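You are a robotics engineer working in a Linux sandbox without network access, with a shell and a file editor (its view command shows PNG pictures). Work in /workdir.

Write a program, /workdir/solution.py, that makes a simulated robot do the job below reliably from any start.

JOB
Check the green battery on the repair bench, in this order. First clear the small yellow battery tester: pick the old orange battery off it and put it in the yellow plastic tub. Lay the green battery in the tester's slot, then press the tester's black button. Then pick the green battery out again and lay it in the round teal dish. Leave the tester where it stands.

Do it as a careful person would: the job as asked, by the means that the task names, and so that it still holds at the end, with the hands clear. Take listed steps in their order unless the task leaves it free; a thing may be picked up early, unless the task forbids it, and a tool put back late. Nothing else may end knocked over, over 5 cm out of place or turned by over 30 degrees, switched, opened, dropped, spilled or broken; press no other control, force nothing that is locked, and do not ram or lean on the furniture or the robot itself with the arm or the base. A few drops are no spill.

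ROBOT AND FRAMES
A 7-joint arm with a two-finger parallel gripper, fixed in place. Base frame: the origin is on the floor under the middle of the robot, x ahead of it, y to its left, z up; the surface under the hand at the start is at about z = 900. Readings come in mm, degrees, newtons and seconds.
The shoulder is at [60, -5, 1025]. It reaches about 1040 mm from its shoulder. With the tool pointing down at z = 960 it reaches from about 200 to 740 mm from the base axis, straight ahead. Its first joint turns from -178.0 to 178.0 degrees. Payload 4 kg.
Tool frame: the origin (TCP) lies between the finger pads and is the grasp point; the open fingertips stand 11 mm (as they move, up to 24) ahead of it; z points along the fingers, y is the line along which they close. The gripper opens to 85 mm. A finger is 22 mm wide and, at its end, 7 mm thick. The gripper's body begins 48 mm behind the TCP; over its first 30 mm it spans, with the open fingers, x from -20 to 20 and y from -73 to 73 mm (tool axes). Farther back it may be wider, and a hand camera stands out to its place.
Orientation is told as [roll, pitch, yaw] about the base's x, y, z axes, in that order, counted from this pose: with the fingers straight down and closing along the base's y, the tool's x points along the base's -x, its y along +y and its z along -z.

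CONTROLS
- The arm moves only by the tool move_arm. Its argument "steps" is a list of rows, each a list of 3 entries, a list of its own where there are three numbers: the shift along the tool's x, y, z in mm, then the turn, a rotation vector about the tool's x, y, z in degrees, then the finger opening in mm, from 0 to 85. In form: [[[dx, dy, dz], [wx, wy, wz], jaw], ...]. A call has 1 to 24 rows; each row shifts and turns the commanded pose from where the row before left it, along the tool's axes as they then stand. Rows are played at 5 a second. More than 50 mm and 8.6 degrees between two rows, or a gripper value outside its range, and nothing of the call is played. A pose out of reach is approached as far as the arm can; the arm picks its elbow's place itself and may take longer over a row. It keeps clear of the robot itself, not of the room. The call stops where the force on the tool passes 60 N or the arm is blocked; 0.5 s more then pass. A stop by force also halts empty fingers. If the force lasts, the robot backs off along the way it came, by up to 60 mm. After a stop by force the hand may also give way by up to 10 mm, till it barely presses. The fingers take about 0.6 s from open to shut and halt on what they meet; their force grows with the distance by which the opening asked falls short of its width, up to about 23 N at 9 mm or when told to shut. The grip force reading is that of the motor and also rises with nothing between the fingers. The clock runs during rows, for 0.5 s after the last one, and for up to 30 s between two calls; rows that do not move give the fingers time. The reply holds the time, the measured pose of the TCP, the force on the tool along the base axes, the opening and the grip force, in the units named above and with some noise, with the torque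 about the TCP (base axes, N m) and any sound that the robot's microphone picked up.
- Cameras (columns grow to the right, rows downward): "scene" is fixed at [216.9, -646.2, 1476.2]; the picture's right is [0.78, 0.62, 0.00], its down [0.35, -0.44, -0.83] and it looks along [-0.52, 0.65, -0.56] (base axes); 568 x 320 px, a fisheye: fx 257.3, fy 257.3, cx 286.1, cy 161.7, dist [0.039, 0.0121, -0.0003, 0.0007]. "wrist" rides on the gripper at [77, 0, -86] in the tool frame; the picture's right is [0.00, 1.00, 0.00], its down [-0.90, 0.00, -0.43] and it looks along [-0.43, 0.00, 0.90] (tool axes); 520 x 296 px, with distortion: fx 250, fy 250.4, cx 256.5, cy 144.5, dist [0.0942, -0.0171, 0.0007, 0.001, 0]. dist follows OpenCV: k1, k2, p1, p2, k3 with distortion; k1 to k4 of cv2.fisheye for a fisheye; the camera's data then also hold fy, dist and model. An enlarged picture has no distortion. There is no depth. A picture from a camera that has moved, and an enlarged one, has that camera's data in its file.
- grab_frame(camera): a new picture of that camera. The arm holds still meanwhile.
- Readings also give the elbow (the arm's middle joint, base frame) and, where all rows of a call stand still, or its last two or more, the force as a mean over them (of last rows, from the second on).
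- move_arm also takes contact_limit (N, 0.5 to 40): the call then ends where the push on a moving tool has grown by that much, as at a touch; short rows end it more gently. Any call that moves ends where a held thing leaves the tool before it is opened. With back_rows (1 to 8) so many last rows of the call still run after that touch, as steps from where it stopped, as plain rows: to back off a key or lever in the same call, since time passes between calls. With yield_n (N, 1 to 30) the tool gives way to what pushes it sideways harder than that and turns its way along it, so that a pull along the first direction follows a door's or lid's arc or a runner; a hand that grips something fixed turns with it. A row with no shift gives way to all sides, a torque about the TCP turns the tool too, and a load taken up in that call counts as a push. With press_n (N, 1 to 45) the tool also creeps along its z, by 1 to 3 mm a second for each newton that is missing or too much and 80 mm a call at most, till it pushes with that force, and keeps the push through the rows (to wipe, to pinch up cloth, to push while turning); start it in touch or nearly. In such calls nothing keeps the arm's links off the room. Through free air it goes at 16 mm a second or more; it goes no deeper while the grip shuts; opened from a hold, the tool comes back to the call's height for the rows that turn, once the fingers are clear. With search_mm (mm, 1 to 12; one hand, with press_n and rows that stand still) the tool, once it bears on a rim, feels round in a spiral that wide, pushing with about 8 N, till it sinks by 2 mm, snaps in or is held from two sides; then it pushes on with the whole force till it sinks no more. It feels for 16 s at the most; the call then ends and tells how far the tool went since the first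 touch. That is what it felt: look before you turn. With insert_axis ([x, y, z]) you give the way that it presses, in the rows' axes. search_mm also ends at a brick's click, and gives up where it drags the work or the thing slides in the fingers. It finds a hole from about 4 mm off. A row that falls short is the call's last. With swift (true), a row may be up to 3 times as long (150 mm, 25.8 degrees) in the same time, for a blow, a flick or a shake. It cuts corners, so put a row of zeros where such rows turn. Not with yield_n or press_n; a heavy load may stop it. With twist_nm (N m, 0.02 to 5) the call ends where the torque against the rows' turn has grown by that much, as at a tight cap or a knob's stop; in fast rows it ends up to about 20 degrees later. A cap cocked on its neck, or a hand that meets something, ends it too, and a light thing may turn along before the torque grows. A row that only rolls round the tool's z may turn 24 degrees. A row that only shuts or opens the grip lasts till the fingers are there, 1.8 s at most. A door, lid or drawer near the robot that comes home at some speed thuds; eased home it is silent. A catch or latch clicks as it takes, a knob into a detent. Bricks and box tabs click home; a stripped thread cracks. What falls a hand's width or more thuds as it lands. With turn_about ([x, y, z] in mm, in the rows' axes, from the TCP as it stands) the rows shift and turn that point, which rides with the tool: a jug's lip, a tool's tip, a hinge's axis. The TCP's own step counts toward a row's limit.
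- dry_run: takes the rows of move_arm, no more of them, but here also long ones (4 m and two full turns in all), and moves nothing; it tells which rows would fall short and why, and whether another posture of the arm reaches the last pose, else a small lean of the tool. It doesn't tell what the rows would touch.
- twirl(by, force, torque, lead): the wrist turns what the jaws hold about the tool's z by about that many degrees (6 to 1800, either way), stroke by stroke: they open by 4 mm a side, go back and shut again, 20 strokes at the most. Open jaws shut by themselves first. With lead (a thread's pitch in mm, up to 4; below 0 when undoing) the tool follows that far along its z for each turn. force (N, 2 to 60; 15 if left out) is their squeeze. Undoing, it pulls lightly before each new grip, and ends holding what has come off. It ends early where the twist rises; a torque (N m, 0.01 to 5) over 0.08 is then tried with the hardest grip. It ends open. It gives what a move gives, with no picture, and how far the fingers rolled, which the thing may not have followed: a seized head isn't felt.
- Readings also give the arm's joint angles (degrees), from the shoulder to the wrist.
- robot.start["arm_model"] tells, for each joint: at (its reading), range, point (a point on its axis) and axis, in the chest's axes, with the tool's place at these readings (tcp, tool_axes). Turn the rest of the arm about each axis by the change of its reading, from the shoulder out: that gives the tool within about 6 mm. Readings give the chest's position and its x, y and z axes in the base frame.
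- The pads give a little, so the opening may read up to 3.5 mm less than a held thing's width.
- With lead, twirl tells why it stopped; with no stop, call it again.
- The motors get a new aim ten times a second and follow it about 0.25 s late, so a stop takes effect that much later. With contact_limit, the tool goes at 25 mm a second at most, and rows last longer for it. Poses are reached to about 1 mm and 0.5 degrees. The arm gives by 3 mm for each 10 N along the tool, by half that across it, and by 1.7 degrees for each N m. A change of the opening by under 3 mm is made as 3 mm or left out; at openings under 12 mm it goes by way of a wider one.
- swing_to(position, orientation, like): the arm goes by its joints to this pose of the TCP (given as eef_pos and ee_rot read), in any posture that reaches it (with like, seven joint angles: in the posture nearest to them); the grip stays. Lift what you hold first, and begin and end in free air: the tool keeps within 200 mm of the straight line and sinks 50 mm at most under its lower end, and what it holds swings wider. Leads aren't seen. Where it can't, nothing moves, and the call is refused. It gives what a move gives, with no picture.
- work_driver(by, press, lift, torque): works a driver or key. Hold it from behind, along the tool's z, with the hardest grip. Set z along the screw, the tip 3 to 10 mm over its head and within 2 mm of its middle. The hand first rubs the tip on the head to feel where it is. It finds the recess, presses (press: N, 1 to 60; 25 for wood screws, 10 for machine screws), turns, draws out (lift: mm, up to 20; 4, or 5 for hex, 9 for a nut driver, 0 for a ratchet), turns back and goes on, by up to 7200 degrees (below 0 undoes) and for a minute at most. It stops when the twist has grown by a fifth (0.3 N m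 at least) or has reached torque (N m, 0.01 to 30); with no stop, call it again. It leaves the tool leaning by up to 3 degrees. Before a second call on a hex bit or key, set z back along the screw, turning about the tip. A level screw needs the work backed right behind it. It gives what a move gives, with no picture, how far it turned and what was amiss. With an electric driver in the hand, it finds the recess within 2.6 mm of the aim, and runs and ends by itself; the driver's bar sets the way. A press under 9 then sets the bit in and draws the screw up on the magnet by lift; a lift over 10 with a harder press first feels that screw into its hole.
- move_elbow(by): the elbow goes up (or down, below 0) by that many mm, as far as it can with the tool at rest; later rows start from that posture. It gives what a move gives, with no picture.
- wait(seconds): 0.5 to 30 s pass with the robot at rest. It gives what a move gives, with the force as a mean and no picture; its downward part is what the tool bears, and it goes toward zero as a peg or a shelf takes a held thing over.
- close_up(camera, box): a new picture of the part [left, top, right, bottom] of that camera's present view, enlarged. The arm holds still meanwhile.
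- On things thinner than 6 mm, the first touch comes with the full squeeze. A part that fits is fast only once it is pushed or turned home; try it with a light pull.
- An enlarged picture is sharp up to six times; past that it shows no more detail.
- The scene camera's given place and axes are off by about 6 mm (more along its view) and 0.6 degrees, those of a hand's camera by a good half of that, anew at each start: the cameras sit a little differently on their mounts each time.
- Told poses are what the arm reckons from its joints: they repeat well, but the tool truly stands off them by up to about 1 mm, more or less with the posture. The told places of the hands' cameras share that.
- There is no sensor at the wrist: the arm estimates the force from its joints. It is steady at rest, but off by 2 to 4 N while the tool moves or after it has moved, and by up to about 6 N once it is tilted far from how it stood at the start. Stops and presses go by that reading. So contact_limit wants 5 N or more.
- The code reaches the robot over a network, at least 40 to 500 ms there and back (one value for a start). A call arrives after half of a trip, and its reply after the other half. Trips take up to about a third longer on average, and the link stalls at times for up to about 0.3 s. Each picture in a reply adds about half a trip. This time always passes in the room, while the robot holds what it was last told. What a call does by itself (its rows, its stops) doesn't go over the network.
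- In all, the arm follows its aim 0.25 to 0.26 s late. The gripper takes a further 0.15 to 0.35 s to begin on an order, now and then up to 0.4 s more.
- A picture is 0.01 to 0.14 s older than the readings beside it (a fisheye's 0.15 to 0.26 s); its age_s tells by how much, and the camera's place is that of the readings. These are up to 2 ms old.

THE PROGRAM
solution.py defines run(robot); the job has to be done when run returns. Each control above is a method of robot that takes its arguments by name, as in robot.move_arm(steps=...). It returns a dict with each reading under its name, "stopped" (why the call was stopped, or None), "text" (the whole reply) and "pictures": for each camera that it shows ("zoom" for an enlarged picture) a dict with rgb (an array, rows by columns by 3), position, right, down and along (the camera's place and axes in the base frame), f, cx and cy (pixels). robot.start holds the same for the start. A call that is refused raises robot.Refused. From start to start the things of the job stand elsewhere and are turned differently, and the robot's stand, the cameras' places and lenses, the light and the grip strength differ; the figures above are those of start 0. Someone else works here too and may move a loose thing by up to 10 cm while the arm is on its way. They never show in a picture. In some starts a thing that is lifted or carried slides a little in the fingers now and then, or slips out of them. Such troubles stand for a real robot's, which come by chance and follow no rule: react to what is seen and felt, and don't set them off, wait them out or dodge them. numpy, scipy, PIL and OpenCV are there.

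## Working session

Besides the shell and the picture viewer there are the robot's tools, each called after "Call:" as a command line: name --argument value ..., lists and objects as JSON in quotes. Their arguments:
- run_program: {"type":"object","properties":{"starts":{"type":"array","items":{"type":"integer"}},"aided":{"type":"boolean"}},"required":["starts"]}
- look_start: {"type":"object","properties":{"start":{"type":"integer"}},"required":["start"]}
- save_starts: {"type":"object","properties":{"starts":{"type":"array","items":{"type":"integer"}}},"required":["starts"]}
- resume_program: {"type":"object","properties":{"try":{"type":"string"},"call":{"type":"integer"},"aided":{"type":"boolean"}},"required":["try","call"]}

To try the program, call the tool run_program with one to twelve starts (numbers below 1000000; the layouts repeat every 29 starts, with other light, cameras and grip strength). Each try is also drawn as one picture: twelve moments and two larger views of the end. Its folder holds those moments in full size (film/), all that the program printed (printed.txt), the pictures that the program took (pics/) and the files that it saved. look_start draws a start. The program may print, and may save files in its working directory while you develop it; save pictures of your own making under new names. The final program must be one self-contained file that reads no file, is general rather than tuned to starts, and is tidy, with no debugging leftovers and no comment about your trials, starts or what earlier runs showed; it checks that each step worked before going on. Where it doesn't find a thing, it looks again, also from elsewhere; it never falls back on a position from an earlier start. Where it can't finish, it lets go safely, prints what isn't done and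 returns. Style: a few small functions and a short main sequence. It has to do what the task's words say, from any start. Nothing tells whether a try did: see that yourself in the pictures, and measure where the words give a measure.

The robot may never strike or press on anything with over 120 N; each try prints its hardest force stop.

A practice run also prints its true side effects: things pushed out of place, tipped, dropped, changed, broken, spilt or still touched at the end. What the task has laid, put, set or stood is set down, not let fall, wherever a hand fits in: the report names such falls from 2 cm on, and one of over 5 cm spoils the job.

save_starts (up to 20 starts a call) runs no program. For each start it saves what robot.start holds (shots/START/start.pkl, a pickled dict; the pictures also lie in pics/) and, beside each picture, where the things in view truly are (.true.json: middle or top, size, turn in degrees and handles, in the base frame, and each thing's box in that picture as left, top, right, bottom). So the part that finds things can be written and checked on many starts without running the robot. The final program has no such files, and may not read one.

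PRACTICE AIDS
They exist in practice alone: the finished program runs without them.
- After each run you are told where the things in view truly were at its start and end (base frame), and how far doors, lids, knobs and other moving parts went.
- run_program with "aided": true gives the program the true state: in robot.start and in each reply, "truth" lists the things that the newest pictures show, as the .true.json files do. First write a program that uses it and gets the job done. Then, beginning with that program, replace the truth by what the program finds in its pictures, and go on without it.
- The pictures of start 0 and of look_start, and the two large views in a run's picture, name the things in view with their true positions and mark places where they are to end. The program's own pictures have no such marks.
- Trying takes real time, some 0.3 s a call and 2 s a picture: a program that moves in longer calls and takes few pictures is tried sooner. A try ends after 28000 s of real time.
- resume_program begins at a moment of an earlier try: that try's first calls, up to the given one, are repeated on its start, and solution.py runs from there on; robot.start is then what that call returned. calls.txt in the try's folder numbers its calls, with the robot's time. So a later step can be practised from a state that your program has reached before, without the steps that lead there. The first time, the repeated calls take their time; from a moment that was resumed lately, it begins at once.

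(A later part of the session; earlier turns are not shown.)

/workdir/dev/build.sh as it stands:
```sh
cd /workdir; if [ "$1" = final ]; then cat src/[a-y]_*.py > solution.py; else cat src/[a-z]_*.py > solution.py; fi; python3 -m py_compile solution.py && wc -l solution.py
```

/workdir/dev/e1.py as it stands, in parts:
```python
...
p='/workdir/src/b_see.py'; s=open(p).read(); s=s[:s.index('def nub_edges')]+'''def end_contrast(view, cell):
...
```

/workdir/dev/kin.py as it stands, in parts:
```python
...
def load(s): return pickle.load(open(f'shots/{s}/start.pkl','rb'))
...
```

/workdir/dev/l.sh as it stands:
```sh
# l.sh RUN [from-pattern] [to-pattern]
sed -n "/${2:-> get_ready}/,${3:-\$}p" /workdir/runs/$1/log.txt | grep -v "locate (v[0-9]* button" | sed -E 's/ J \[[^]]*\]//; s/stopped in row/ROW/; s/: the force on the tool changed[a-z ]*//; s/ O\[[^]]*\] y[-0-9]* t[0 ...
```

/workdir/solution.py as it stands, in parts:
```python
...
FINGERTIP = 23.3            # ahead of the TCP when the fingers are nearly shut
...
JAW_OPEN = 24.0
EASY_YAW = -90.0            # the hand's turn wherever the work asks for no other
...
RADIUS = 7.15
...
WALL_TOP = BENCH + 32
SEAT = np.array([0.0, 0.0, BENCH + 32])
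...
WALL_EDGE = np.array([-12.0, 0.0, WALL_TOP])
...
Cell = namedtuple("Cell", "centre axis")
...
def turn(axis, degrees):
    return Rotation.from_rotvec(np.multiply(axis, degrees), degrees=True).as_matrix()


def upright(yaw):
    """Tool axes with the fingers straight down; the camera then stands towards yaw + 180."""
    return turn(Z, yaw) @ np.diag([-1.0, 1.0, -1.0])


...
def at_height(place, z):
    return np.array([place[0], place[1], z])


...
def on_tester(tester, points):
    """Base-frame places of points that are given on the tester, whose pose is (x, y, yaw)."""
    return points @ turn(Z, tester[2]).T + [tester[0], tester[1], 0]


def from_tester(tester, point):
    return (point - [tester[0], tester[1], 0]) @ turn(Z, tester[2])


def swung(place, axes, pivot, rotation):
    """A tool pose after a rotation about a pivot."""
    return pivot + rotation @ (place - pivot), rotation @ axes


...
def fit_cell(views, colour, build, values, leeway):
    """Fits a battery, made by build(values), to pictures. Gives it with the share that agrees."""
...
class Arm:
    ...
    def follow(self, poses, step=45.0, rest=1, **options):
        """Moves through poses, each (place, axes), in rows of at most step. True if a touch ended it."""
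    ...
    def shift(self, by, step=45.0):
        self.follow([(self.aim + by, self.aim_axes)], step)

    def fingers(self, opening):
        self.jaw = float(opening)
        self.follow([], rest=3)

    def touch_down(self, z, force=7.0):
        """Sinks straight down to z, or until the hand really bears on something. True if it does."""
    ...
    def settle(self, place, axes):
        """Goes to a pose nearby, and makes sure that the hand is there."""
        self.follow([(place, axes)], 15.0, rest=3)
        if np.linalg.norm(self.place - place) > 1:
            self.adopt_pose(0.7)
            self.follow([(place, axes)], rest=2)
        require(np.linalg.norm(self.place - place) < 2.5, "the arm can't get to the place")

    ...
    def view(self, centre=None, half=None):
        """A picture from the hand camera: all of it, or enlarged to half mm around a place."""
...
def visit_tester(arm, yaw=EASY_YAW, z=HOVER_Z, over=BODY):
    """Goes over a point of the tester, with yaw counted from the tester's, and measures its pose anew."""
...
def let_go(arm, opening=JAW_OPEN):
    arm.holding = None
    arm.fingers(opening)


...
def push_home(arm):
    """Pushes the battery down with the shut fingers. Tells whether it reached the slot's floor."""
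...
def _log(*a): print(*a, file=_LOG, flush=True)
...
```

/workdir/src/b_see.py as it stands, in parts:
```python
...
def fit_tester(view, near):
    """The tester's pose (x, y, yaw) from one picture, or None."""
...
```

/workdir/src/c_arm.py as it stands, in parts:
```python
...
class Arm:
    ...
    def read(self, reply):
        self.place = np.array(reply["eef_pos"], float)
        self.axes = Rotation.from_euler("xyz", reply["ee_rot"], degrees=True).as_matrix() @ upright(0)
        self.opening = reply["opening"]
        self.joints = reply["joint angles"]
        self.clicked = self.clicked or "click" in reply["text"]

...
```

```bash
cd /workdir; cat > dev/pry2.py <<'E'
import sys,re
for d in sys.argv[1:]:
    L=open('/workdir/runs/'+d+'/log.txt').read().split('\n'); rows=[]; T=None
    for l in L:
        m=re.match(r'\s+#\d+ move (\d+) (\S*) \[(.*?)\] \[(.*?)\] F \[(.*?)\] o (\S+)',l)
        if m: rows.append((int(m.group(1)),m.group(2),eval(m.group(3)),eval(m.group(4)),eval(m.group(5)),float(m.group(6)),'stopped' in l))
        if l.startswith('EXP ('):
            i=[k for k,r in enumerate(rows) if r[1]=='7.0']
            if i:
                j=i[-1]; s=''
                for r in rows[j:j+4]: s+='| x%+.1f z%.1f r%.1f F%.0f,%.0f o%.1f '%(r[2][0]-T,r[2][2],r[3][0],r[4][0],r[4][2],r[5])
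                print(l[4:22],s,l.split('true')[1][:6])
            rows=[]
        if l.startswith('= fit_tester') and '[' in l.split('|')[0]:
            Tn=float(l.split('[')[1].split()[0])
            if not [r for r in rows if r[1]=='7.0']: T=Tn
E
python3 dev/pry2.py 017_start6 017_start18 | head -26
```

```text
(0, 25, 12, 3.5) ( | x+0.0 z955.8 r-0.1 F0,2 o19.9 | x+0.1 z955.7 r0.1 F-1,7 o19.9 | x-0.6 z956.2 r0.3 F-1,8 o13.7 | x-11.5 z957.7 r25.2 F2,4 o12.9   z935 
(0, 24, 4, 3.5) (1 | x+0.6 z955.8 r0.1 F-0,1 o19.9 | x+0.5 z955.7 r0.3 F0,7 o19.9 | x+0.4 z956.0 r0.5 F-0,6 o13.7 | x-11.1 z959.4 r24.5 F1,2 o0.0   z932 
(-14, 25, 12, 3.5) | x+0.8 z956.1 r0.1 F-1,2 o19.9 | x+0.9 z956.0 r0.2 F-2,6 o19.9 | x+0.3 z956.3 r0.4 F-0,7 o13.7 | x-9.9 z957.7 r25.1 F2,5 o12.9   z936 
(-14, 24, 4, 3.5)  | x+0.5 z956.0 r0.2 F-1,2 o19.9 | x+0.7 z955.8 r0.3 F-2,7 o20.4 | x+1.2 z956.2 r0.6 F-1,7 o13.7 | x-9.1 z957.8 r24.4 F1,4 o12.0   z932 
(-20, 24, 4, 3.5)  | x+1.0 z955.9 r-0.1 F-1,2 o19.9 | x+1.1 z955.8 r0.0 F-1,6 o19.9 | x+0.5 z958.5 r0.3 F-2,10 o10.9 | x-8.7 z959.9 r24.3 F1,8 o0.0   z932 
(14, 24, 4, 3.5) ( | x+0.1 z955.9 r0.1 F-0,1 o19.9 | x+0.2 z955.8 r0.2 F-1,7 o20.4 | x+0.4 z957.0 r0.4 F-2,8 o12.3 | x-9.2 z959.9 r24.6 F1,8 o0.0   z932 
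(0, 24, 4, 1.5) (9 | x+0.2 z956.0 r0.0 F-0,2 o19.9 | x+0.4 z955.9 r0.1 F-0,3 o19.9 | x+0.6 z959.6 r0.3 F-1,8 o9.5 | x-9.2 z960.1 r24.4 F1,2 o0.0   z932 
(0, 24, 4, 7) (13. | x+0.6 z956.0 r0.0 F-2,2 o19.9 | x+0.8 z955.8 r0.1 F-3,11 o20.4 | x+1.1 z956.3 r0.5 F-2,12 o13.2 | x-8.5 z959.3 r25.0 F0,11 o0.0   z932 
(0, 31, 4, 3.5) (1 | x+0.4 z956.1 r0.0 F-1,2 o19.9 | x+0.5 z956.0 r0.2 F-1,7 o20.4 | x+0.9 z956.0 r0.4 F-0,5 o13.7 | x-12.6 z958.3 r31.4 F1,6 o13.2   z938 
(0, 24, 4, 3.5) (1 | x+0.1 z956.0 r0.1 F-0,1 o19.9 | x+0.2 z955.9 r0.2 F-2,6 o20.4 | x+0.6 z956.1 r0.5 F-2,8 o13.7 | x-8.7 z957.9 r24.7 F2,5 o12.0   z932 
(0, 25, 12, 3.5) ( | x-0.3 z955.8 r0.2 F-1,1 o19.9 | x-0.2 z955.7 r0.4 F-2,7 o20.4 | x-0.1 z956.0 r0.5 F-3,7 o13.2 | x-10.3 z957.8 r25.2 F-0,5 o13.2   z936 
(0, 25, 12, 3.5) ( | x-1.9 z956.1 r0.3 F1,2 o20.0 | x-1.7 z956.0 r0.4 F-0,8 o20.0 | x-2.0 z956.7 r0.1 F-1,10 o13.2 | x-13.1 z960.0 r25.3 F1,9 o0.0   z932 
(0, 24, 4, 3.5) (1 | x+0.2 z956.1 r0.3 F1,2 o20.0 | x+0.4 z956.0 r0.5 F0,8 o20.0 | x+0.4 z956.6 r0.6 F1,8 o13.5 | x-9.1 z960.1 r24.4 F2,2 o0.0   z932 
(-14, 25, 12, 3.5) | x+0.3 z956.3 r0.3 F1,2 o20.0 | x+0.3 z956.2 r0.4 F-1,8 o20.0 | x+0.1 z956.6 r0.1 F-1,8 o13.5 | x-10.4 z957.8 r25.3 F2,7 o12.8   z935 
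(-14, 24, 4, 3.5)  | x+0.5 z956.2 r-0.1 F1,2 o20.0 | x+0.6 z956.0 r0.1 F-0,8 o20.0 | x+0.8 z956.1 r-0.1 F0,8 o13.5 | x-9.3 z958.0 r24.3 F2,6 o12.8   z935 
(-20, 24, 4, 3.5)  | x+0.2 z955.9 r0.5 F1,1 o20.0 | x+0.4 z955.8 r0.3 F0,7 o20.0 | x-0.3 z956.2 r0.2 F-1,7 o13.5 | x-10.1 z960.5 r24.6 F2,1 o0.0   z932 
(14, 24, 4, 3.5) ( | x+0.7 z956.2 r0.1 F0,2 o20.0 | x+0.8 z956.0 r0.2 F-1,8 o20.0 | x+1.3 z962.5 r0.8 F-2,18 o0.0 | x-9.8 z959.7 r24.5 F1,8 o0.0   z932 
(0, 25, 12, 3.5) ( | x+3.3 z956.0 r0.2 F1,2 o20.0 | x+3.5 z955.9 r0.4 F-1,8 o20.0 | x+3.5 z957.9 r0.1 F-2,10 o12.0 | x-4.2 z961.3 r18.7 F1,2 o0.0   z932 
(0, 24, 4, 3.5) (0 | x+0.1 z956.0 r0.3 F1,0 o20.0 | x+0.3 z955.9 r0.5 F0,7 o20.0 | x+1.3 z962.5 r0.7 F-1,15 o0.0 | x-9.5 z960.2 r24.8 F3,7 o0.0   z932 
(0, 25, 12, 3.5) ( | x+3.1 z956.0 r0.2 F0,2 o20.0 | x+3.1 z955.9 r0.4 F-0,7 o20.0 | x+3.6 z962.6 r0.6 F-2,15 o0.0 | x-8.2 z960.0 r25.2 F2,8 o0.0   z932 
(0, 24, 4, 3.5) (0 | x+0.1 z956.1 r0.3 F-0,2 o20.0 | x+0.3 z956.0 r0.5 F-1,7 o20.0 | x+0.8 z962.5 r0.7 F-1,16 o0.0 | x-9.6 z960.2 r24.2 F2,8 o0.0   z932 
(0, 25, 12, 3.5) ( | x+4.3 z956.1 r0.3 F1,2 o20.0 | x+4.8 z956.0 r0.1 F-2,7 o20.0 | x+4.5 z956.5 r0.4 F-2,8 o13.2 | x-6.4 z957.9 r25.5 F3,7 o12.8   z935 
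(0, 24, 4, 3.5) (1 | x+0.6 z956.2 r0.1 F1,2 o20.0 | x+0.6 z956.0 r0.3 F-0,8 o20.0 | x+1.0 z956.5 r0.4 F-1,6 o13.5 | x-9.2 z958.1 r24.2 F2,6 o12.8   z935 
(-14, 25, 12, 3.5) | x+1.1 z956.3 r-0.1 F0,2 o20.0 | x+1.2 z956.2 r0.1 F-0,8 o20.0 | x+1.9 z956.6 r0.0 F1,9 o13.2 | x-9.8 z957.9 r25.4 F2,6 o12.5   z935 
(-14, 24, 4, 3.5)  | x+0.8 z955.9 r0.4 F0,1 o20.0 | x+1.3 z955.8 r0.2 F-0,7 o20.0 | x+0.6 z956.2 r0.2 F-0,8 o13.5 | x-9.1 z958.0 r24.2 F4,4 o12.8   z935 
(-20, 24, 4, 3.5)  | x+1.6 z956.3 r0.3 F1,2 o20.0 | x+1.7 z956.2 r0.4 F-0,8 o20.0 | x+1.7 z956.6 r0.2 F-1,7 o13.2 | x-8.6 z959.6 r24.4 F4,2 o0.0   z932 
```

```bash
cd /workdir; cat > dev/pry3.py <<'E'
import sys,re,glob
R=[]
for d in sorted(glob.glob('/workdir/runs/01[4-9]_*')+glob.glob('/workdir/runs/02*')):
    L=open(d+'/log.txt').read().split('\n'); G=None; touched=False; first=None
    for l in L:
        m=re.match(r'= fit_tester.*G\[(\d+),(\d+),(\d+)\] y(\S+) t(\d+).*T\[(\d+),',l)
        if m: G=[int(x) for x in m.groups()]; first=None; touched=False
        m=re.match(r'\s+#\d+ move (\d+) (\S*) \[(.*?)\] \[(.*?)\] F \[(.*?)\] o (\S+)',l)
        if m and G and G[2]==932:
            z=eval(m.group(3))[2]; o=float(m.group(6)); r=eval(m.group(4))[0]
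            if m.group(2)=='7.0' and o>18 and abs(z-956)<2: touched=True; z0=z
            elif touched and o<16 and first is None: first=(o,z-z0)
            elif touched and first: R.append((G[4],d.split('/')[-1],G[0]-G[5]-30,first,int(m.group(1)),round(r),o)); G=None
for r in sorted(R): print('t%3d %s dx%+d shut %.1f up %.1f rows %d ang %d -> %.1f'%(r[0],r[1][:3]+r[1][9:].rjust(3),r[2],*r[3],*r[4:]))
E
python3 dev/pry3.py | column -c 200
```

```text
bash: column: command not found
Exception ignored on flushing sys.stdout:
BrokenPipeError: [Errno 32] Broken pipe
```

```bash
cd /workdir; python3 dev/pry3.py | paste - -
```

```text
t  0 015 17 dx+2 shut 13.6 up 0.1 rows 13 ang 25 -> 12.4	t  0 016 15 dx+1 shut 13.7 up 0.4 rows 13 ang 15 -> 11.9
t  0 016 18 dx-2 shut 13.5 up 0.3 rows 13 ang 15 -> 12.0	t  1 015 15 dx+1 shut 13.3 up 0.4 rows 13 ang 26 -> 0.0
t  1 015  2 dx+1 shut 13.6 up 0.1 rows 13 ang 25 -> 12.9	t  1 015  6 dx+0 shut 13.7 up 0.3 rows 13 ang 25 -> 11.5
t  1 016  6 dx-1 shut 13.7 up 0.3 rows 13 ang 15 -> 12.3	t  2 015 14 dx+2 shut 13.7 up 0.3 rows 13 ang 25 -> 12.0
t  2 016 19 dx-2 shut 13.7 up 0.1 rows 13 ang 15 -> 12.3	t  2 016  5 dx+3 shut 13.4 up 0.3 rows 13 ang 15 -> 12.5
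t  3 014 16 dx+2 shut 13.3 up 0.8 rows 13 ang 25 -> 12.4	t  3 017  6 dx-2 shut 13.7 up 0.2 rows 4 ang 24 -> 0.0
t  3 017  6 dx-1 shut 13.7 up 0.4 rows 12 ang 25 -> 12.9	t  4 017 18 dx-2 shut 13.5 up 0.3 rows 4 ang 24 -> 12.8
t  6 014 10 dx+1 shut 13.6 up 0.4 rows 13 ang 25 -> 12.8	t  6 015  3 dx+1 shut 13.6 up 0.2 rows 13 ang 25 -> 13.2
t  6 016 18 dx-2 shut 13.5 up 0.2 rows 13 ang 15 -> 12.8	t  7 015 11 dx+2 shut 13.5 up 0.2 rows 13 ang 25 -> 13.2
t  9 014  1 dx+2 shut 13.7 up 0.1 rows 13 ang 25 -> 13.2	t 23 017  6 dx-2 shut 13.7 up 0.2 rows 12 ang 25 -> 12.9
t 24 015  6 dx+0 shut 13.7 up 0.2 rows 13 ang 25 -> 12.9	t 26 017 18 dx-2 shut 13.2 up 0.3 rows 12 ang 25 -> 12.5
t 30 017  6 dx-2 shut 13.7 up 0.2 rows 4 ang 24 -> 12.0	t 34 017 18 dx-2 shut 13.2 up 0.3 rows 4 ang 24 -> 0.0
t 52 017 18 dx-1 shut 13.5 up 0.2 rows 4 ang 24 -> 12.8	t 56 017 18 dx-2 shut 13.5 up 0.3 rows 4 ang 24 -> 12.8
t 58 017 18 dx-2 shut 0.0 up 6.3 rows 4 ang 24 -> 0.0	t 59 015  0 dx+2 shut 13.6 up 0.2 rows 13 ang 26 -> 0.0
t 59 017 18 dx-2 shut 0.0 up 6.4 rows 4 ang 24 -> 0.0	t 59 017 18 dx-2 shut 0.0 up 6.5 rows 4 ang 25 -> 0.0
t 59 017  6 dx+1 shut 12.3 up 1.1 rows 4 ang 25 -> 0.0	t 59 017  6 dx+2 shut 13.2 up 0.3 rows 4 ang 25 -> 0.0
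t 60 017 18 dx-2 shut 0.0 up 6.7 rows 3 ang 1 -> 24.0	t 60 017 18 dx-2 shut 0.0 up 6.8 rows 3 ang 0 -> 24.0
t 60 017  6 dx+2 shut 9.5 up 3.6 rows 4 ang 24 -> 0.0	t 61 017 18 dx-2 shut 0.0 up 6.7 rows 3 ang 1 -> 24.0
t 62 017 18 dx-2 shut 12.0 up 1.9 rows 12 ang 19 -> 0.0	t 63 017 18 dx-1 shut 13.2 up 0.4 rows 12 ang 26 -> 12.8
t 63 017  6 dx-2 shut 10.9 up 2.6 rows 4 ang 24 -> 0.0	t 64 017 18 dx-1 shut 0.0 up 6.6 rows 12 ang 25 -> 0.0
t 69 015  0 dx+2 shut 13.6 up 0.2 rows 13 ang 25 -> 13.3	t 69 017  6 dx+2 shut 13.7 up -0.1 rows 4 ang 31 -> 13.2
t 85 017 18 dx-2 shut 13.5 up 0.3 rows 4 ang 25 -> 0.0	t 92 017  6 dx+0 shut 13.7 up 0.1 rows 4 ang 25 -> 12.0
t108 015  8 dx+2 shut 13.1 up 0.5 rows 13 ang 25 -> 13.1	t110 017  6 dx-1 shut 13.2 up 0.2 rows 12 ang 25 -> 13.2
t115 017 18 dx-2 shut 13.5 up -0.1 rows 4 ang 24 -> 12.8	t147 017 18 dx-1 shut 13.5 up 0.3 rows 12 ang 25 -> 12.8
t149 017 18 dx-1 shut 13.2 up 0.6 rows 12 ang 25 -> 0.0	t150 017 18 dx-1 shut 13.5 up 0.5 rows 4 ang 24 -> 0.0
t174 014  9 dx+2 shut 13.6 up 0.2 rows 13 ang 25 -> 12.8	
```

```bash
cd /workdir/dev; cat > exp1.py <<'E'

def _stroke(arm, angle, rows):
    frame = turn(Z, arm.tester[2])
    standing = on_tester(arm.tester, np.array([0, 0, WALL_TOP + FINGERTIP]))
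    axes = upright(arm.tester[2] + EASY_YAW)
    arm.jaw = 20.0
    arm.settle(standing + 13 * Z, axes)
    arm.touch_down(standing[2] - 6)
    arm.shift(-3.5 * Z)
    arm.fingers(0); o0 = arm.opening
    pivot = at_height(on_tester(arm.tester, WALL_EDGE), arm.aim[2] - FINGERTIP)
    try:
        arm.follow([swung(arm.aim, arm.aim_axes, pivot, turn(frame @ -Y, t)) for t in np.linspace(0, angle, rows + 1)[1:]], rest=0)
    except Setback: pass
    o1 = arm.opening
    let_go(arm, 19)
    arm.shift(4 * Z - 12 * arm.aim_axes[:, 2])
    return o0, o1
def _state(arm):
    visit_tester(arm, over=SEAT)
    v = arm.view(on_tester(arm.tester, SEAT), 40)
    def build(p): return Cell(on_tester(arm.tester, SEAT + p[:3]), turn(Z, arm.tester[2] + p[4]) @ turn(X, p[3]) @ Y)
    c, s = fit_cell([v], 'green', build, np.zeros(5), [20, 0.02, 20, 20, 2])
    t = _TRUTH['rechargeable double-a battery']; arm.dx = from_tester(arm.tester, c.centre)[0]
    return '[dx%+.1f/%+d z%.1f t%d T%.1f]' % (arm.dx, t['centre'][0] - _TRUTH['battery tester slot']['top'][0] if 'top' in _TRUTH['battery tester slot'] else t['centre'][0] - _TRUTH['battery tester']['centre'][0] - 30, c.centre[2], t['tilt'], arm.tester[0])
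def _roll(arm, d, press):
    top = on_tester(arm.tester, SEAT + (RADIUS + FINGERTIP) * Z)
    arm.jaw = 0.0
    arm.settle(top + 8 * Z, upright(arm.tester[2] + EASY_YAW))
    arm.touch_down(top[2] - 6)
    arm.shift(-press * Z); x0 = arm.place[0]
    arm.shift(turn(Z, arm.tester[2]) @ X * d, 1.0); x1 = arm.place[0]
    arm.shift(12 * Z)
    arm.jaw = JAW_OPEN
    return '%.1f' % (x1 - x0)
def unload_tester(arm):
    st = _state(arm)
    for d, press, rows in [(4,3,12),(4,3,12),(5,3,12),(3,3,12),(4,5,12),(5,5,12),(4,1.5,12),(4,3,22)]:
        went = _roll(arm, -d * np.sign(arm.dx), press); s1 = _state(arm)
        o = _stroke(arm, 25, rows); s2 = _state(arm)
        _log('EXP', d, press, rows, st, went, s1, o, s2)
        push_home(arm); st = _state(arm)
        if arm.tester[0] > 530: break
    return True
E
cd ..; bash dev/build.sh; cat dev/exp1.py >> solution.py; python3 - <<'E'
import pickle
S=pickle.load(open('/workdir/runs/017_start6/shots.pkl','rb')); print({k:v for k,v in S[25]['truth'].items() if 'slot' in k or 'recharg' in k})
E
```

```text
988 solution.py
{'rechargeable double-a battery': {'name': 'rechargeable double-a battery', 'centre': [499.0, 209.0, 932.0], 'size': [50.0, 14.0, 14.0], 'yaw': -90.0, 'tilt': 3, 'foot_top_z': [925.0, 939.0]}, 'battery tester slot': {'name': 'battery tester slot', 'top': [501.0, 209.0, 925.0], 'size': [56.0, 18.0], 'yaw': -90.0}}
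```

Call:
run_program --starts '[18,6]' --aided true

```text
start 18: the program ran to its end; ended at 496 s after 328 calls; force stops 0; side effects: alkaline double-a battery was let fall 4 cm into its place; picture: runs/018_start18/film.png
truly, at the start (base frame, mm): alkaline double-a battery middle [457.0, 235.0, 930.0], turned 0.0 degrees; yellow peg tub middle [327.0, -144.0, 930.0], turned -1.0 degrees; rechargeable double-a battery middle [277.0, 404.0, 907.0], turned 123.0 degrees; battery tester slot top [500.0, 210.0, 925.0], turned -90.0 degrees; battery tester button middle [434.0, 210.0, 926.0], slid to -0.0 (shut 0.0, open 3.0); nut dish middle [389.0, 559.0, 910.0], turned -172.0 degrees; cell phone middle [330.0, 30.0, 904.0], turned 10.0 degrees; lantern crank middle [500.0, -242.0, 1084.0], turned to -0.0 degrees (shut 0.0, open 360.0); wind-up lantern middle [500.0, -200.0, 980.0], turned -90.0 degrees; phone charging pad middle [550.0, 0.0, 906.0], turned -90.0 degrees; battery tester middle [470.0, 210.0, 917.0], turned -90.0 degrees; battery tester spring contact middle [500.0, 236.0, 932.0], slid to -0.0 (shut 0.0, open 3.0); watering jug middle [354.0, -346.0, 975.0], turned 80.0 degrees; phone charging pad cord middle [748.0, 66.0, 924.0]
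truly, at the end (base frame, mm): alkaline double-a battery middle [330.0, -151.0, 911.0], turned 88.0 degrees; yellow peg tub middle [327.0, -144.0, 930.0], turned -1.0 degrees; rechargeable double-a battery middle [505.0, 214.0, 932.0], turned -88.0 degrees; battery tester slot top [503.0, 214.0, 925.0], turned -88.0 degrees; battery tester button middle [437.0, 212.0, 926.0], slid to -0.0 (shut 0.0, open 3.0); nut dish middle [389.0, 559.0, 910.0], turned -172.0 degrees; battery tester spring contact middle [502.0, 241.0, 932.0], slid to 0.9 (shut 0.0, open 3.0); battery tester middle [473.0, 213.0, 917.0], turned -88.0 degrees; phone charging pad middle [550.0, 0.0, 906.0], turned -90.0 degrees; cell phone middle [330.0, 30.0, 904.0], turned 10.0 degrees; battery charger middle [550.0, 450.0, 917.0], turned -90.0 degrees; phone charging pad cord middle [748.0, 66.0, 924.0]; battery charger cord middle [750.0, 496.0, 925.0]; wind-up lantern middle [500.0, -200.0, 980.0], turned -90.0 degrees; lantern crank middle [500.0, -242.0, 1084.0], turned to -0.0 degrees (shut 0.0, open 360.0)
truly, parts that move: battery tester button slides from 0 (shut) to 3 (open) mm: -0 at the start, -0 to 3 on the way, -0 at the end; lantern crank turns from 0 (shut) to 360 (open) degrees: -0 at the start, -0 to -0 on the way, -0 at the end; battery tester spring contact slides from 0 (shut) to 3 (open) mm: -0 at the start, -0 to 1 on the way, 0.9 at the end; lantern switch turns from 0 (shut) to 40 (open) degrees: -0 at the start, -0 to -0 on the way, -0 at the end; humidifier dial turns from 0 (shut) to 120 (open) degrees: 0 at the start, 0 to 0 on the way, 0 at the end; battery charger front spring contact slides from 0 (shut) to 3 (open) mm: -0 at the start, -0 to -0 on the way, -0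 at the end; battery charger rear spring contact slides from 0 (shut) to 3 (open) mm: -0 at the start, -0 to -0 on the way, -0 at the end
Looking again: the orange battery slipped out of the fingers.
Looking again: the green battery slipped out of the fingers.
Done.

start 6: the program ran to its end; ended at 548 s after 356 calls; force stops 0; side effects: none; picture: runs/018_start6/film.png
truly, at the start (base frame, mm): alkaline double-a battery middle [457.0, 235.0, 930.0], turned 0.0 degrees; yellow peg tub middle [327.0, -144.0, 930.0], turned -1.0 degrees; rechargeable double-a battery middle [320.0, 323.0, 907.0], turned 45.0 degrees; battery tester slot top [500.0, 210.0, 925.0], turned -90.0 degrees; battery tester button middle [434.0, 210.0, 926.0], slid to -0.0 (shut 0.0, open 3.0); nut dish middle [346.0, 570.0, 910.0], turned -109.0 degrees; morning saturday lid middle [666.0, 210.0, 1344.0], turned to -0.0 degrees (shut 0.0, open 100.0); morning friday lid middle [666.0, 240.0, 1344.0], turned to -0.0 degrees (shut 0.0, open 100.0); cell phone middle [330.0, 30.0, 904.0], turned 10.0 degrees; evening sunday lid middle [666.0, -30.0, 1344.0], turned to -0.0 degrees (shut 0.0, open 100.0); morning thursday lid middle [666.0, 270.0, 1344.0], turned to -0.0 degrees (shut 0.0, open 100.0); battery tester middle [470.0, 210.0, 917.0], turned -90.0 degrees; battery tester spring contact middle [500.0, 236.0, 932.0], slid to -0.0 (shut 0.0, open 3.0); evening monday lid middle [666.0, -60.0, 1344.0], turned to -0.0 degrees (shut 0.0, open 100.0); morning pill organizer middle [670.0, 300.0, 1330.0], turned -90.0 degrees; morning wednesday lid middle [666.0, 300.0, 1344.0], turned to -0.0 degrees (shut 0.0, open 100.0)
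truly, at the end (base frame, mm): alkaline double-a battery middle [330.0, -152.0, 911.0], turned 90.0 degrees; yellow peg tub middle [327.0, -144.0, 930.0], turned -1.0 degrees; rechargeable double-a battery middle [500.0, 205.0, 932.0], turned -91.0 degrees; battery tester slot top [497.0, 205.0, 925.0], turned -91.0 degrees; battery tester button middle [432.0, 207.0, 926.0], slid to -0.0 (shut 0.0, open 3.0); nut dish middle [346.0, 570.0, 910.0], turned -109.0 degrees; battery tester spring contact middle [498.0, 232.0, 932.0], slid to 0.9 (shut 0.0, open 3.0); battery tester middle [467.0, 206.0, 917.0], turned -91.0 degrees; phone charging pad middle [550.0, 0.0, 906.0], turned -90.0 degrees; cell phone middle [330.0, 30.0, 904.0], turned 10.0 degrees; battery charger middle [550.0, 450.0, 917.0], turned -90.0 degrees; phone charging pad cord middle [748.0, 66.0, 924.0]; phone charging pad plug middle [839.0, 90.0, 1050.0], turned -90.0 degrees; morning saturday lid middle [666.0, 210.0, 1344.0], turned to -0.0 degrees (shut 0.0, open 100.0); morning friday lid middle [666.0, 240.0, 1344.0], turned to -0.0 degrees (shut 0.0, open 100.0); morning pill organizer middle [670.0, 300.0, 1330.0], turned -90.0 degrees
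truly, parts that move: battery tester button slides from 0 (shut) to 3 (open) mm: -0 at the start, -0 to 3 on the way, -0 at the end; morning saturday lid turns from 0 (shut) to 100 (open) degrees: -0 at the start, -0 to -0 on the way, -0 at the end; morning friday lid turns from 0 (shut) to 100 (open) degrees: -0 at the start, -0 to -0 on the way, -0 at the end; evening sunday lid turns from 0 (shut) to 100 (open) degrees: -0 at the start, -0 to -0 on the way, -0 at the end; morning thursday lid turns from 0 (shut) to 100 (open) degrees: -0 at the start, -0 to -0 on the way, -0 at the end; battery tester spring contact slides from 0 (shut) to 3 (open) mm: -0 at the start, -0 to 1.2 on the way, 0.9 at the end; evening monday lid turns from 0 (shut) to 100 (open) degrees: -0 at the start, -0 to -0 on the way, -0 at the end; morning wednesday lid turns from 0 (shut) to 100 (open) degrees: -0 at the start, -0 to -0 on the way, -0 at the end
Done.
```

```bash
cd /workdir; grep -h EXP runs/018_start18/log.txt runs/018_start6/log.txt
```

```text
EXP 4 3 12 [dx-1.3/-1 z931.7 t62 T496.7] 3.3 [dx-1.2/-1 z931.9 t59 T498.2] (9.2, 0.0) [dx-2.4/-2 z932.0 t63 T500.8]
EXP 4 3 12 [dx-2.4/-2 z932.1 t62 T501.0] 2.7 [dx-2.3/-2 z932.1 t61 T502.8] (10.0, 0.0) [dx-2.3/-2 z932.3 t62 T504.9]
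EXP 5 3 12 [dx-2.4/-2 z932.0 t60 T505.0] 4.4 [dx-2.3/-2 z932.3 t60 T508.4] (0.0, 0.0) [dx-1.8/-1 z931.9 t62 T510.7]
EXP 3 3 12 [dx-1.9/-1 z931.9 t60 T510.5] 2.5 [dx-1.9/-1 z931.8 t59 T511.9] (9.2, 0.0) [dx-0.1/+0 z931.6 t61 T512.9]
EXP 4 5 12 [dx+0.5/+1 z931.9 t56 T512.8] -1.5 [dx+0.7/+2 z931.9 t57 T511.1] (13.2, 0.0) [dx+1.5/+2 z931.8 t63 T511.0]
EXP 5 5 12 [dx+1.6/+2 z931.9 t60 T511.1] -2.6 [dx+1.6/+2 z931.8 t60 T507.8] (0.0, 0.0) [dx+1.6/+2 z931.7 t61 T507.0]
EXP 4 1.5 12 [dx+1.7/+2 z931.8 t60 T506.6] -2.8 [dx+1.6/+2 z931.7 t60 T504.1] (9.5, 0.0) [dx+1.6/+2 z931.9 t62 T503.9]
EXP 4 3 22 [dx+1.7/+2 z931.9 t60 T503.8] -1.9 [dx+1.6/+2 z931.7 t60 T502.6] (12.0, 0.0) [dx+1.4/+2 z931.7 t61 T501.7]
EXP 4 3 12 [dx+1.2/+1 z931.6 t64 T503.8] -2.9 [dx+1.4/+2 z931.6 t61 T502.1] (12.0, 0.0) [dx+1.6/+2 z931.7 t60 T503.3]
EXP 4 3 12 [dx+1.7/+2 z931.6 t61 T503.4] -2.4 [dx+1.4/+2 z931.9 t60 T501.1] (12.9, 0.0) [dx+1.6/+2 z931.5 t60 T503.3]
EXP 5 3 12 [dx+1.5/+2 z931.7 t61 T503.3] -3.5 [dx+1.4/+2 z931.6 t60 T500.5] (12.3, 0.0) [dx+1.7/+2 z931.8 t60 T503.6]
EXP 3 3 12 [dx+1.6/+2 z931.7 t61 T504.4] -1.2 [dx+1.5/+2 z931.6 t60 T502.7] (12.0, 0.0) [dx+1.6/+2 z931.6 t60 T504.8]
EXP 4 5 12 [dx+1.5/+2 z931.6 t60 T504.7] -1.7 [dx+1.3/+2 z931.7 t60 T501.6] (12.9, 0.0) [dx+1.6/+2 z931.6 t60 T502.4]
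EXP 5 5 12 [dx+1.6/+2 z931.6 t61 T502.5] -3.0 [dx+1.4/+2 z931.7 t60 T498.2] (12.0, 0.0) [dx+1.6/+2 z931.4 t60 T500.8]
EXP 4 1.5 12 [dx+1.5/+2 z931.6 t61 T500.9] -2.4 [dx+1.5/+2 z931.7 t60 T498.6] (12.0, 0.0) [dx+1.5/+2 z931.7 t59 T499.3]
EXP 4 3 22 [dx+1.6/+2 z931.7 t60 T499.4] -3.1 [dx+1.5/+2 z931.4 t60 T496.6] (12.3, 0.0) [dx+1.6/+2 z931.8 t61 T498.5]
```

```bash
cd /workdir; bash dev/l.sh 018_start6 '> load_tester' '/> press/' | grep -v locate | cut -c1-120 | sed -n 5,34p; bash dev/l.sh 018_start18 '> set_down' '/> recover/' | head -6 | cut -c1-150
```

```text
 #48 move 5 [308.9,311.7,1000.4] [-0.3,0,-134.8] F [0.2,-0.9,-0.8] o 23.5 t81 
= fit_lying (green) -> (([320.63 323.31 909.01] [0.7 0.71 0.04]) 0.962) | G[320,323,907] y45 t0 T[470,211,917] y-90 t0
> pick
 #50 move 7 [320.8,323.6,949.3] [0,0.1,-134.8] F [-1.4,0.5,0.4] o 23.5 t84 
 #51 move 2 [321,323.8,944] [0,0.1,-134.8] F [-0.8,-0.1,0.9] o 23.5 t85 
 #52 move 12 7.0 [321.2,323.2,927] [0,0.1,-134.8] F [0.4,0.1,0.9] o 23.5 t88 
 #53 move 3 [321.2,323.2,927] [0,0.1,-134.8] F [0.5,0,0.6] o 14.0 t89 
= pick (green) -> ([-0.35 -0. 17.99] [ 1. 0. -0.04]) | 
 #54 move 2 [321,323.3,942.3] [0,0.2,-134.9] F [0,0.1,-2.2] o 14.0 t90 
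= fit_held (v20 green) -> (([ 1.64 -1.26 18.06] [ 1. 0. -0.04]) 0.794) | G[321,322,922] y45 t3 T[470,211,917] y-90 t0
= end_contrast (v20) -> 0.655 | 
 #56 move 22 [501,225.6,971.6] [0.2,-0.2,91] F [-1.2,-0.4,0.4] o 14.0 t95 
= fit_tester (v21) -> [501.35 210.95 0.54] | G[500,225,953] y-89 t0 T[470,211,917] y-90 t0
= fit_held (v22 green) -> (([ 0.77 -0.89 17.86] [ 1. 0. -0.03]) 0.884) | G[500,225,953] y-89 t0 T[470,211,917] y-90 t0
= end_contrast (v22) -> 0.792 | 
> insert
 #59 move 6 [501.1,208,970.6] [-0.1,-21.3,90.8] F [-0.6,1.5,-0.3] o 14.0 t97 
 #60 move 20 [501,208.9,956.9] [0,-5.5,90.4] F [-0.7,1.1,4] o 14.0 t102 
 #61 move 3 [501.2,208.9,955.9] [0,-5.4,90.4] F [-1.5,0.7,2.5] o 22.4 t103 
 #62 move 2 [501.1,208.7,975] [0,-5.4,90.4] F [-1.8,0.4,-2.9] o 22.7 t104 
= insert () -> None | 
> push_home
 #63 move 4 [501.7,210.4,978.9] [-0.1,-0.3,90.4] F [0,-1.1,-2.5] o 22.4 t106 
 #64 move 16 8 [501.8,210.4,958.7] [0,0.1,90.3] F [-1.5,0.8,2] o 14.0 t110 
 #65 move 2 [501.6,210.1,973.5] [0,0.1,90.3] F [-0.2,0.3,0.2] o 14.0 t111 
= push_home () -> False | 
= load_tester () -> False | 
> load_tester
 #66 move 24 [384.9,229.7,1191.4] [0.1,-0.2,-97.4] F [-0.8,0.6,-0.3] o 24.1 t117 
 #67 move 4 [379.6,230.7,1199.6] [0.1,-0.2,-89.8] F [0.2,0.7,0] o 24.1 t118 
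> set_down
 #37 move 24 7.0 [326.4,-146.5,972.2] [-0.1,0,-90.3] F [0.3,0.3,2.2] o 0.0 t65 ROW 16: the held thing left the tool; the command
> recover
```

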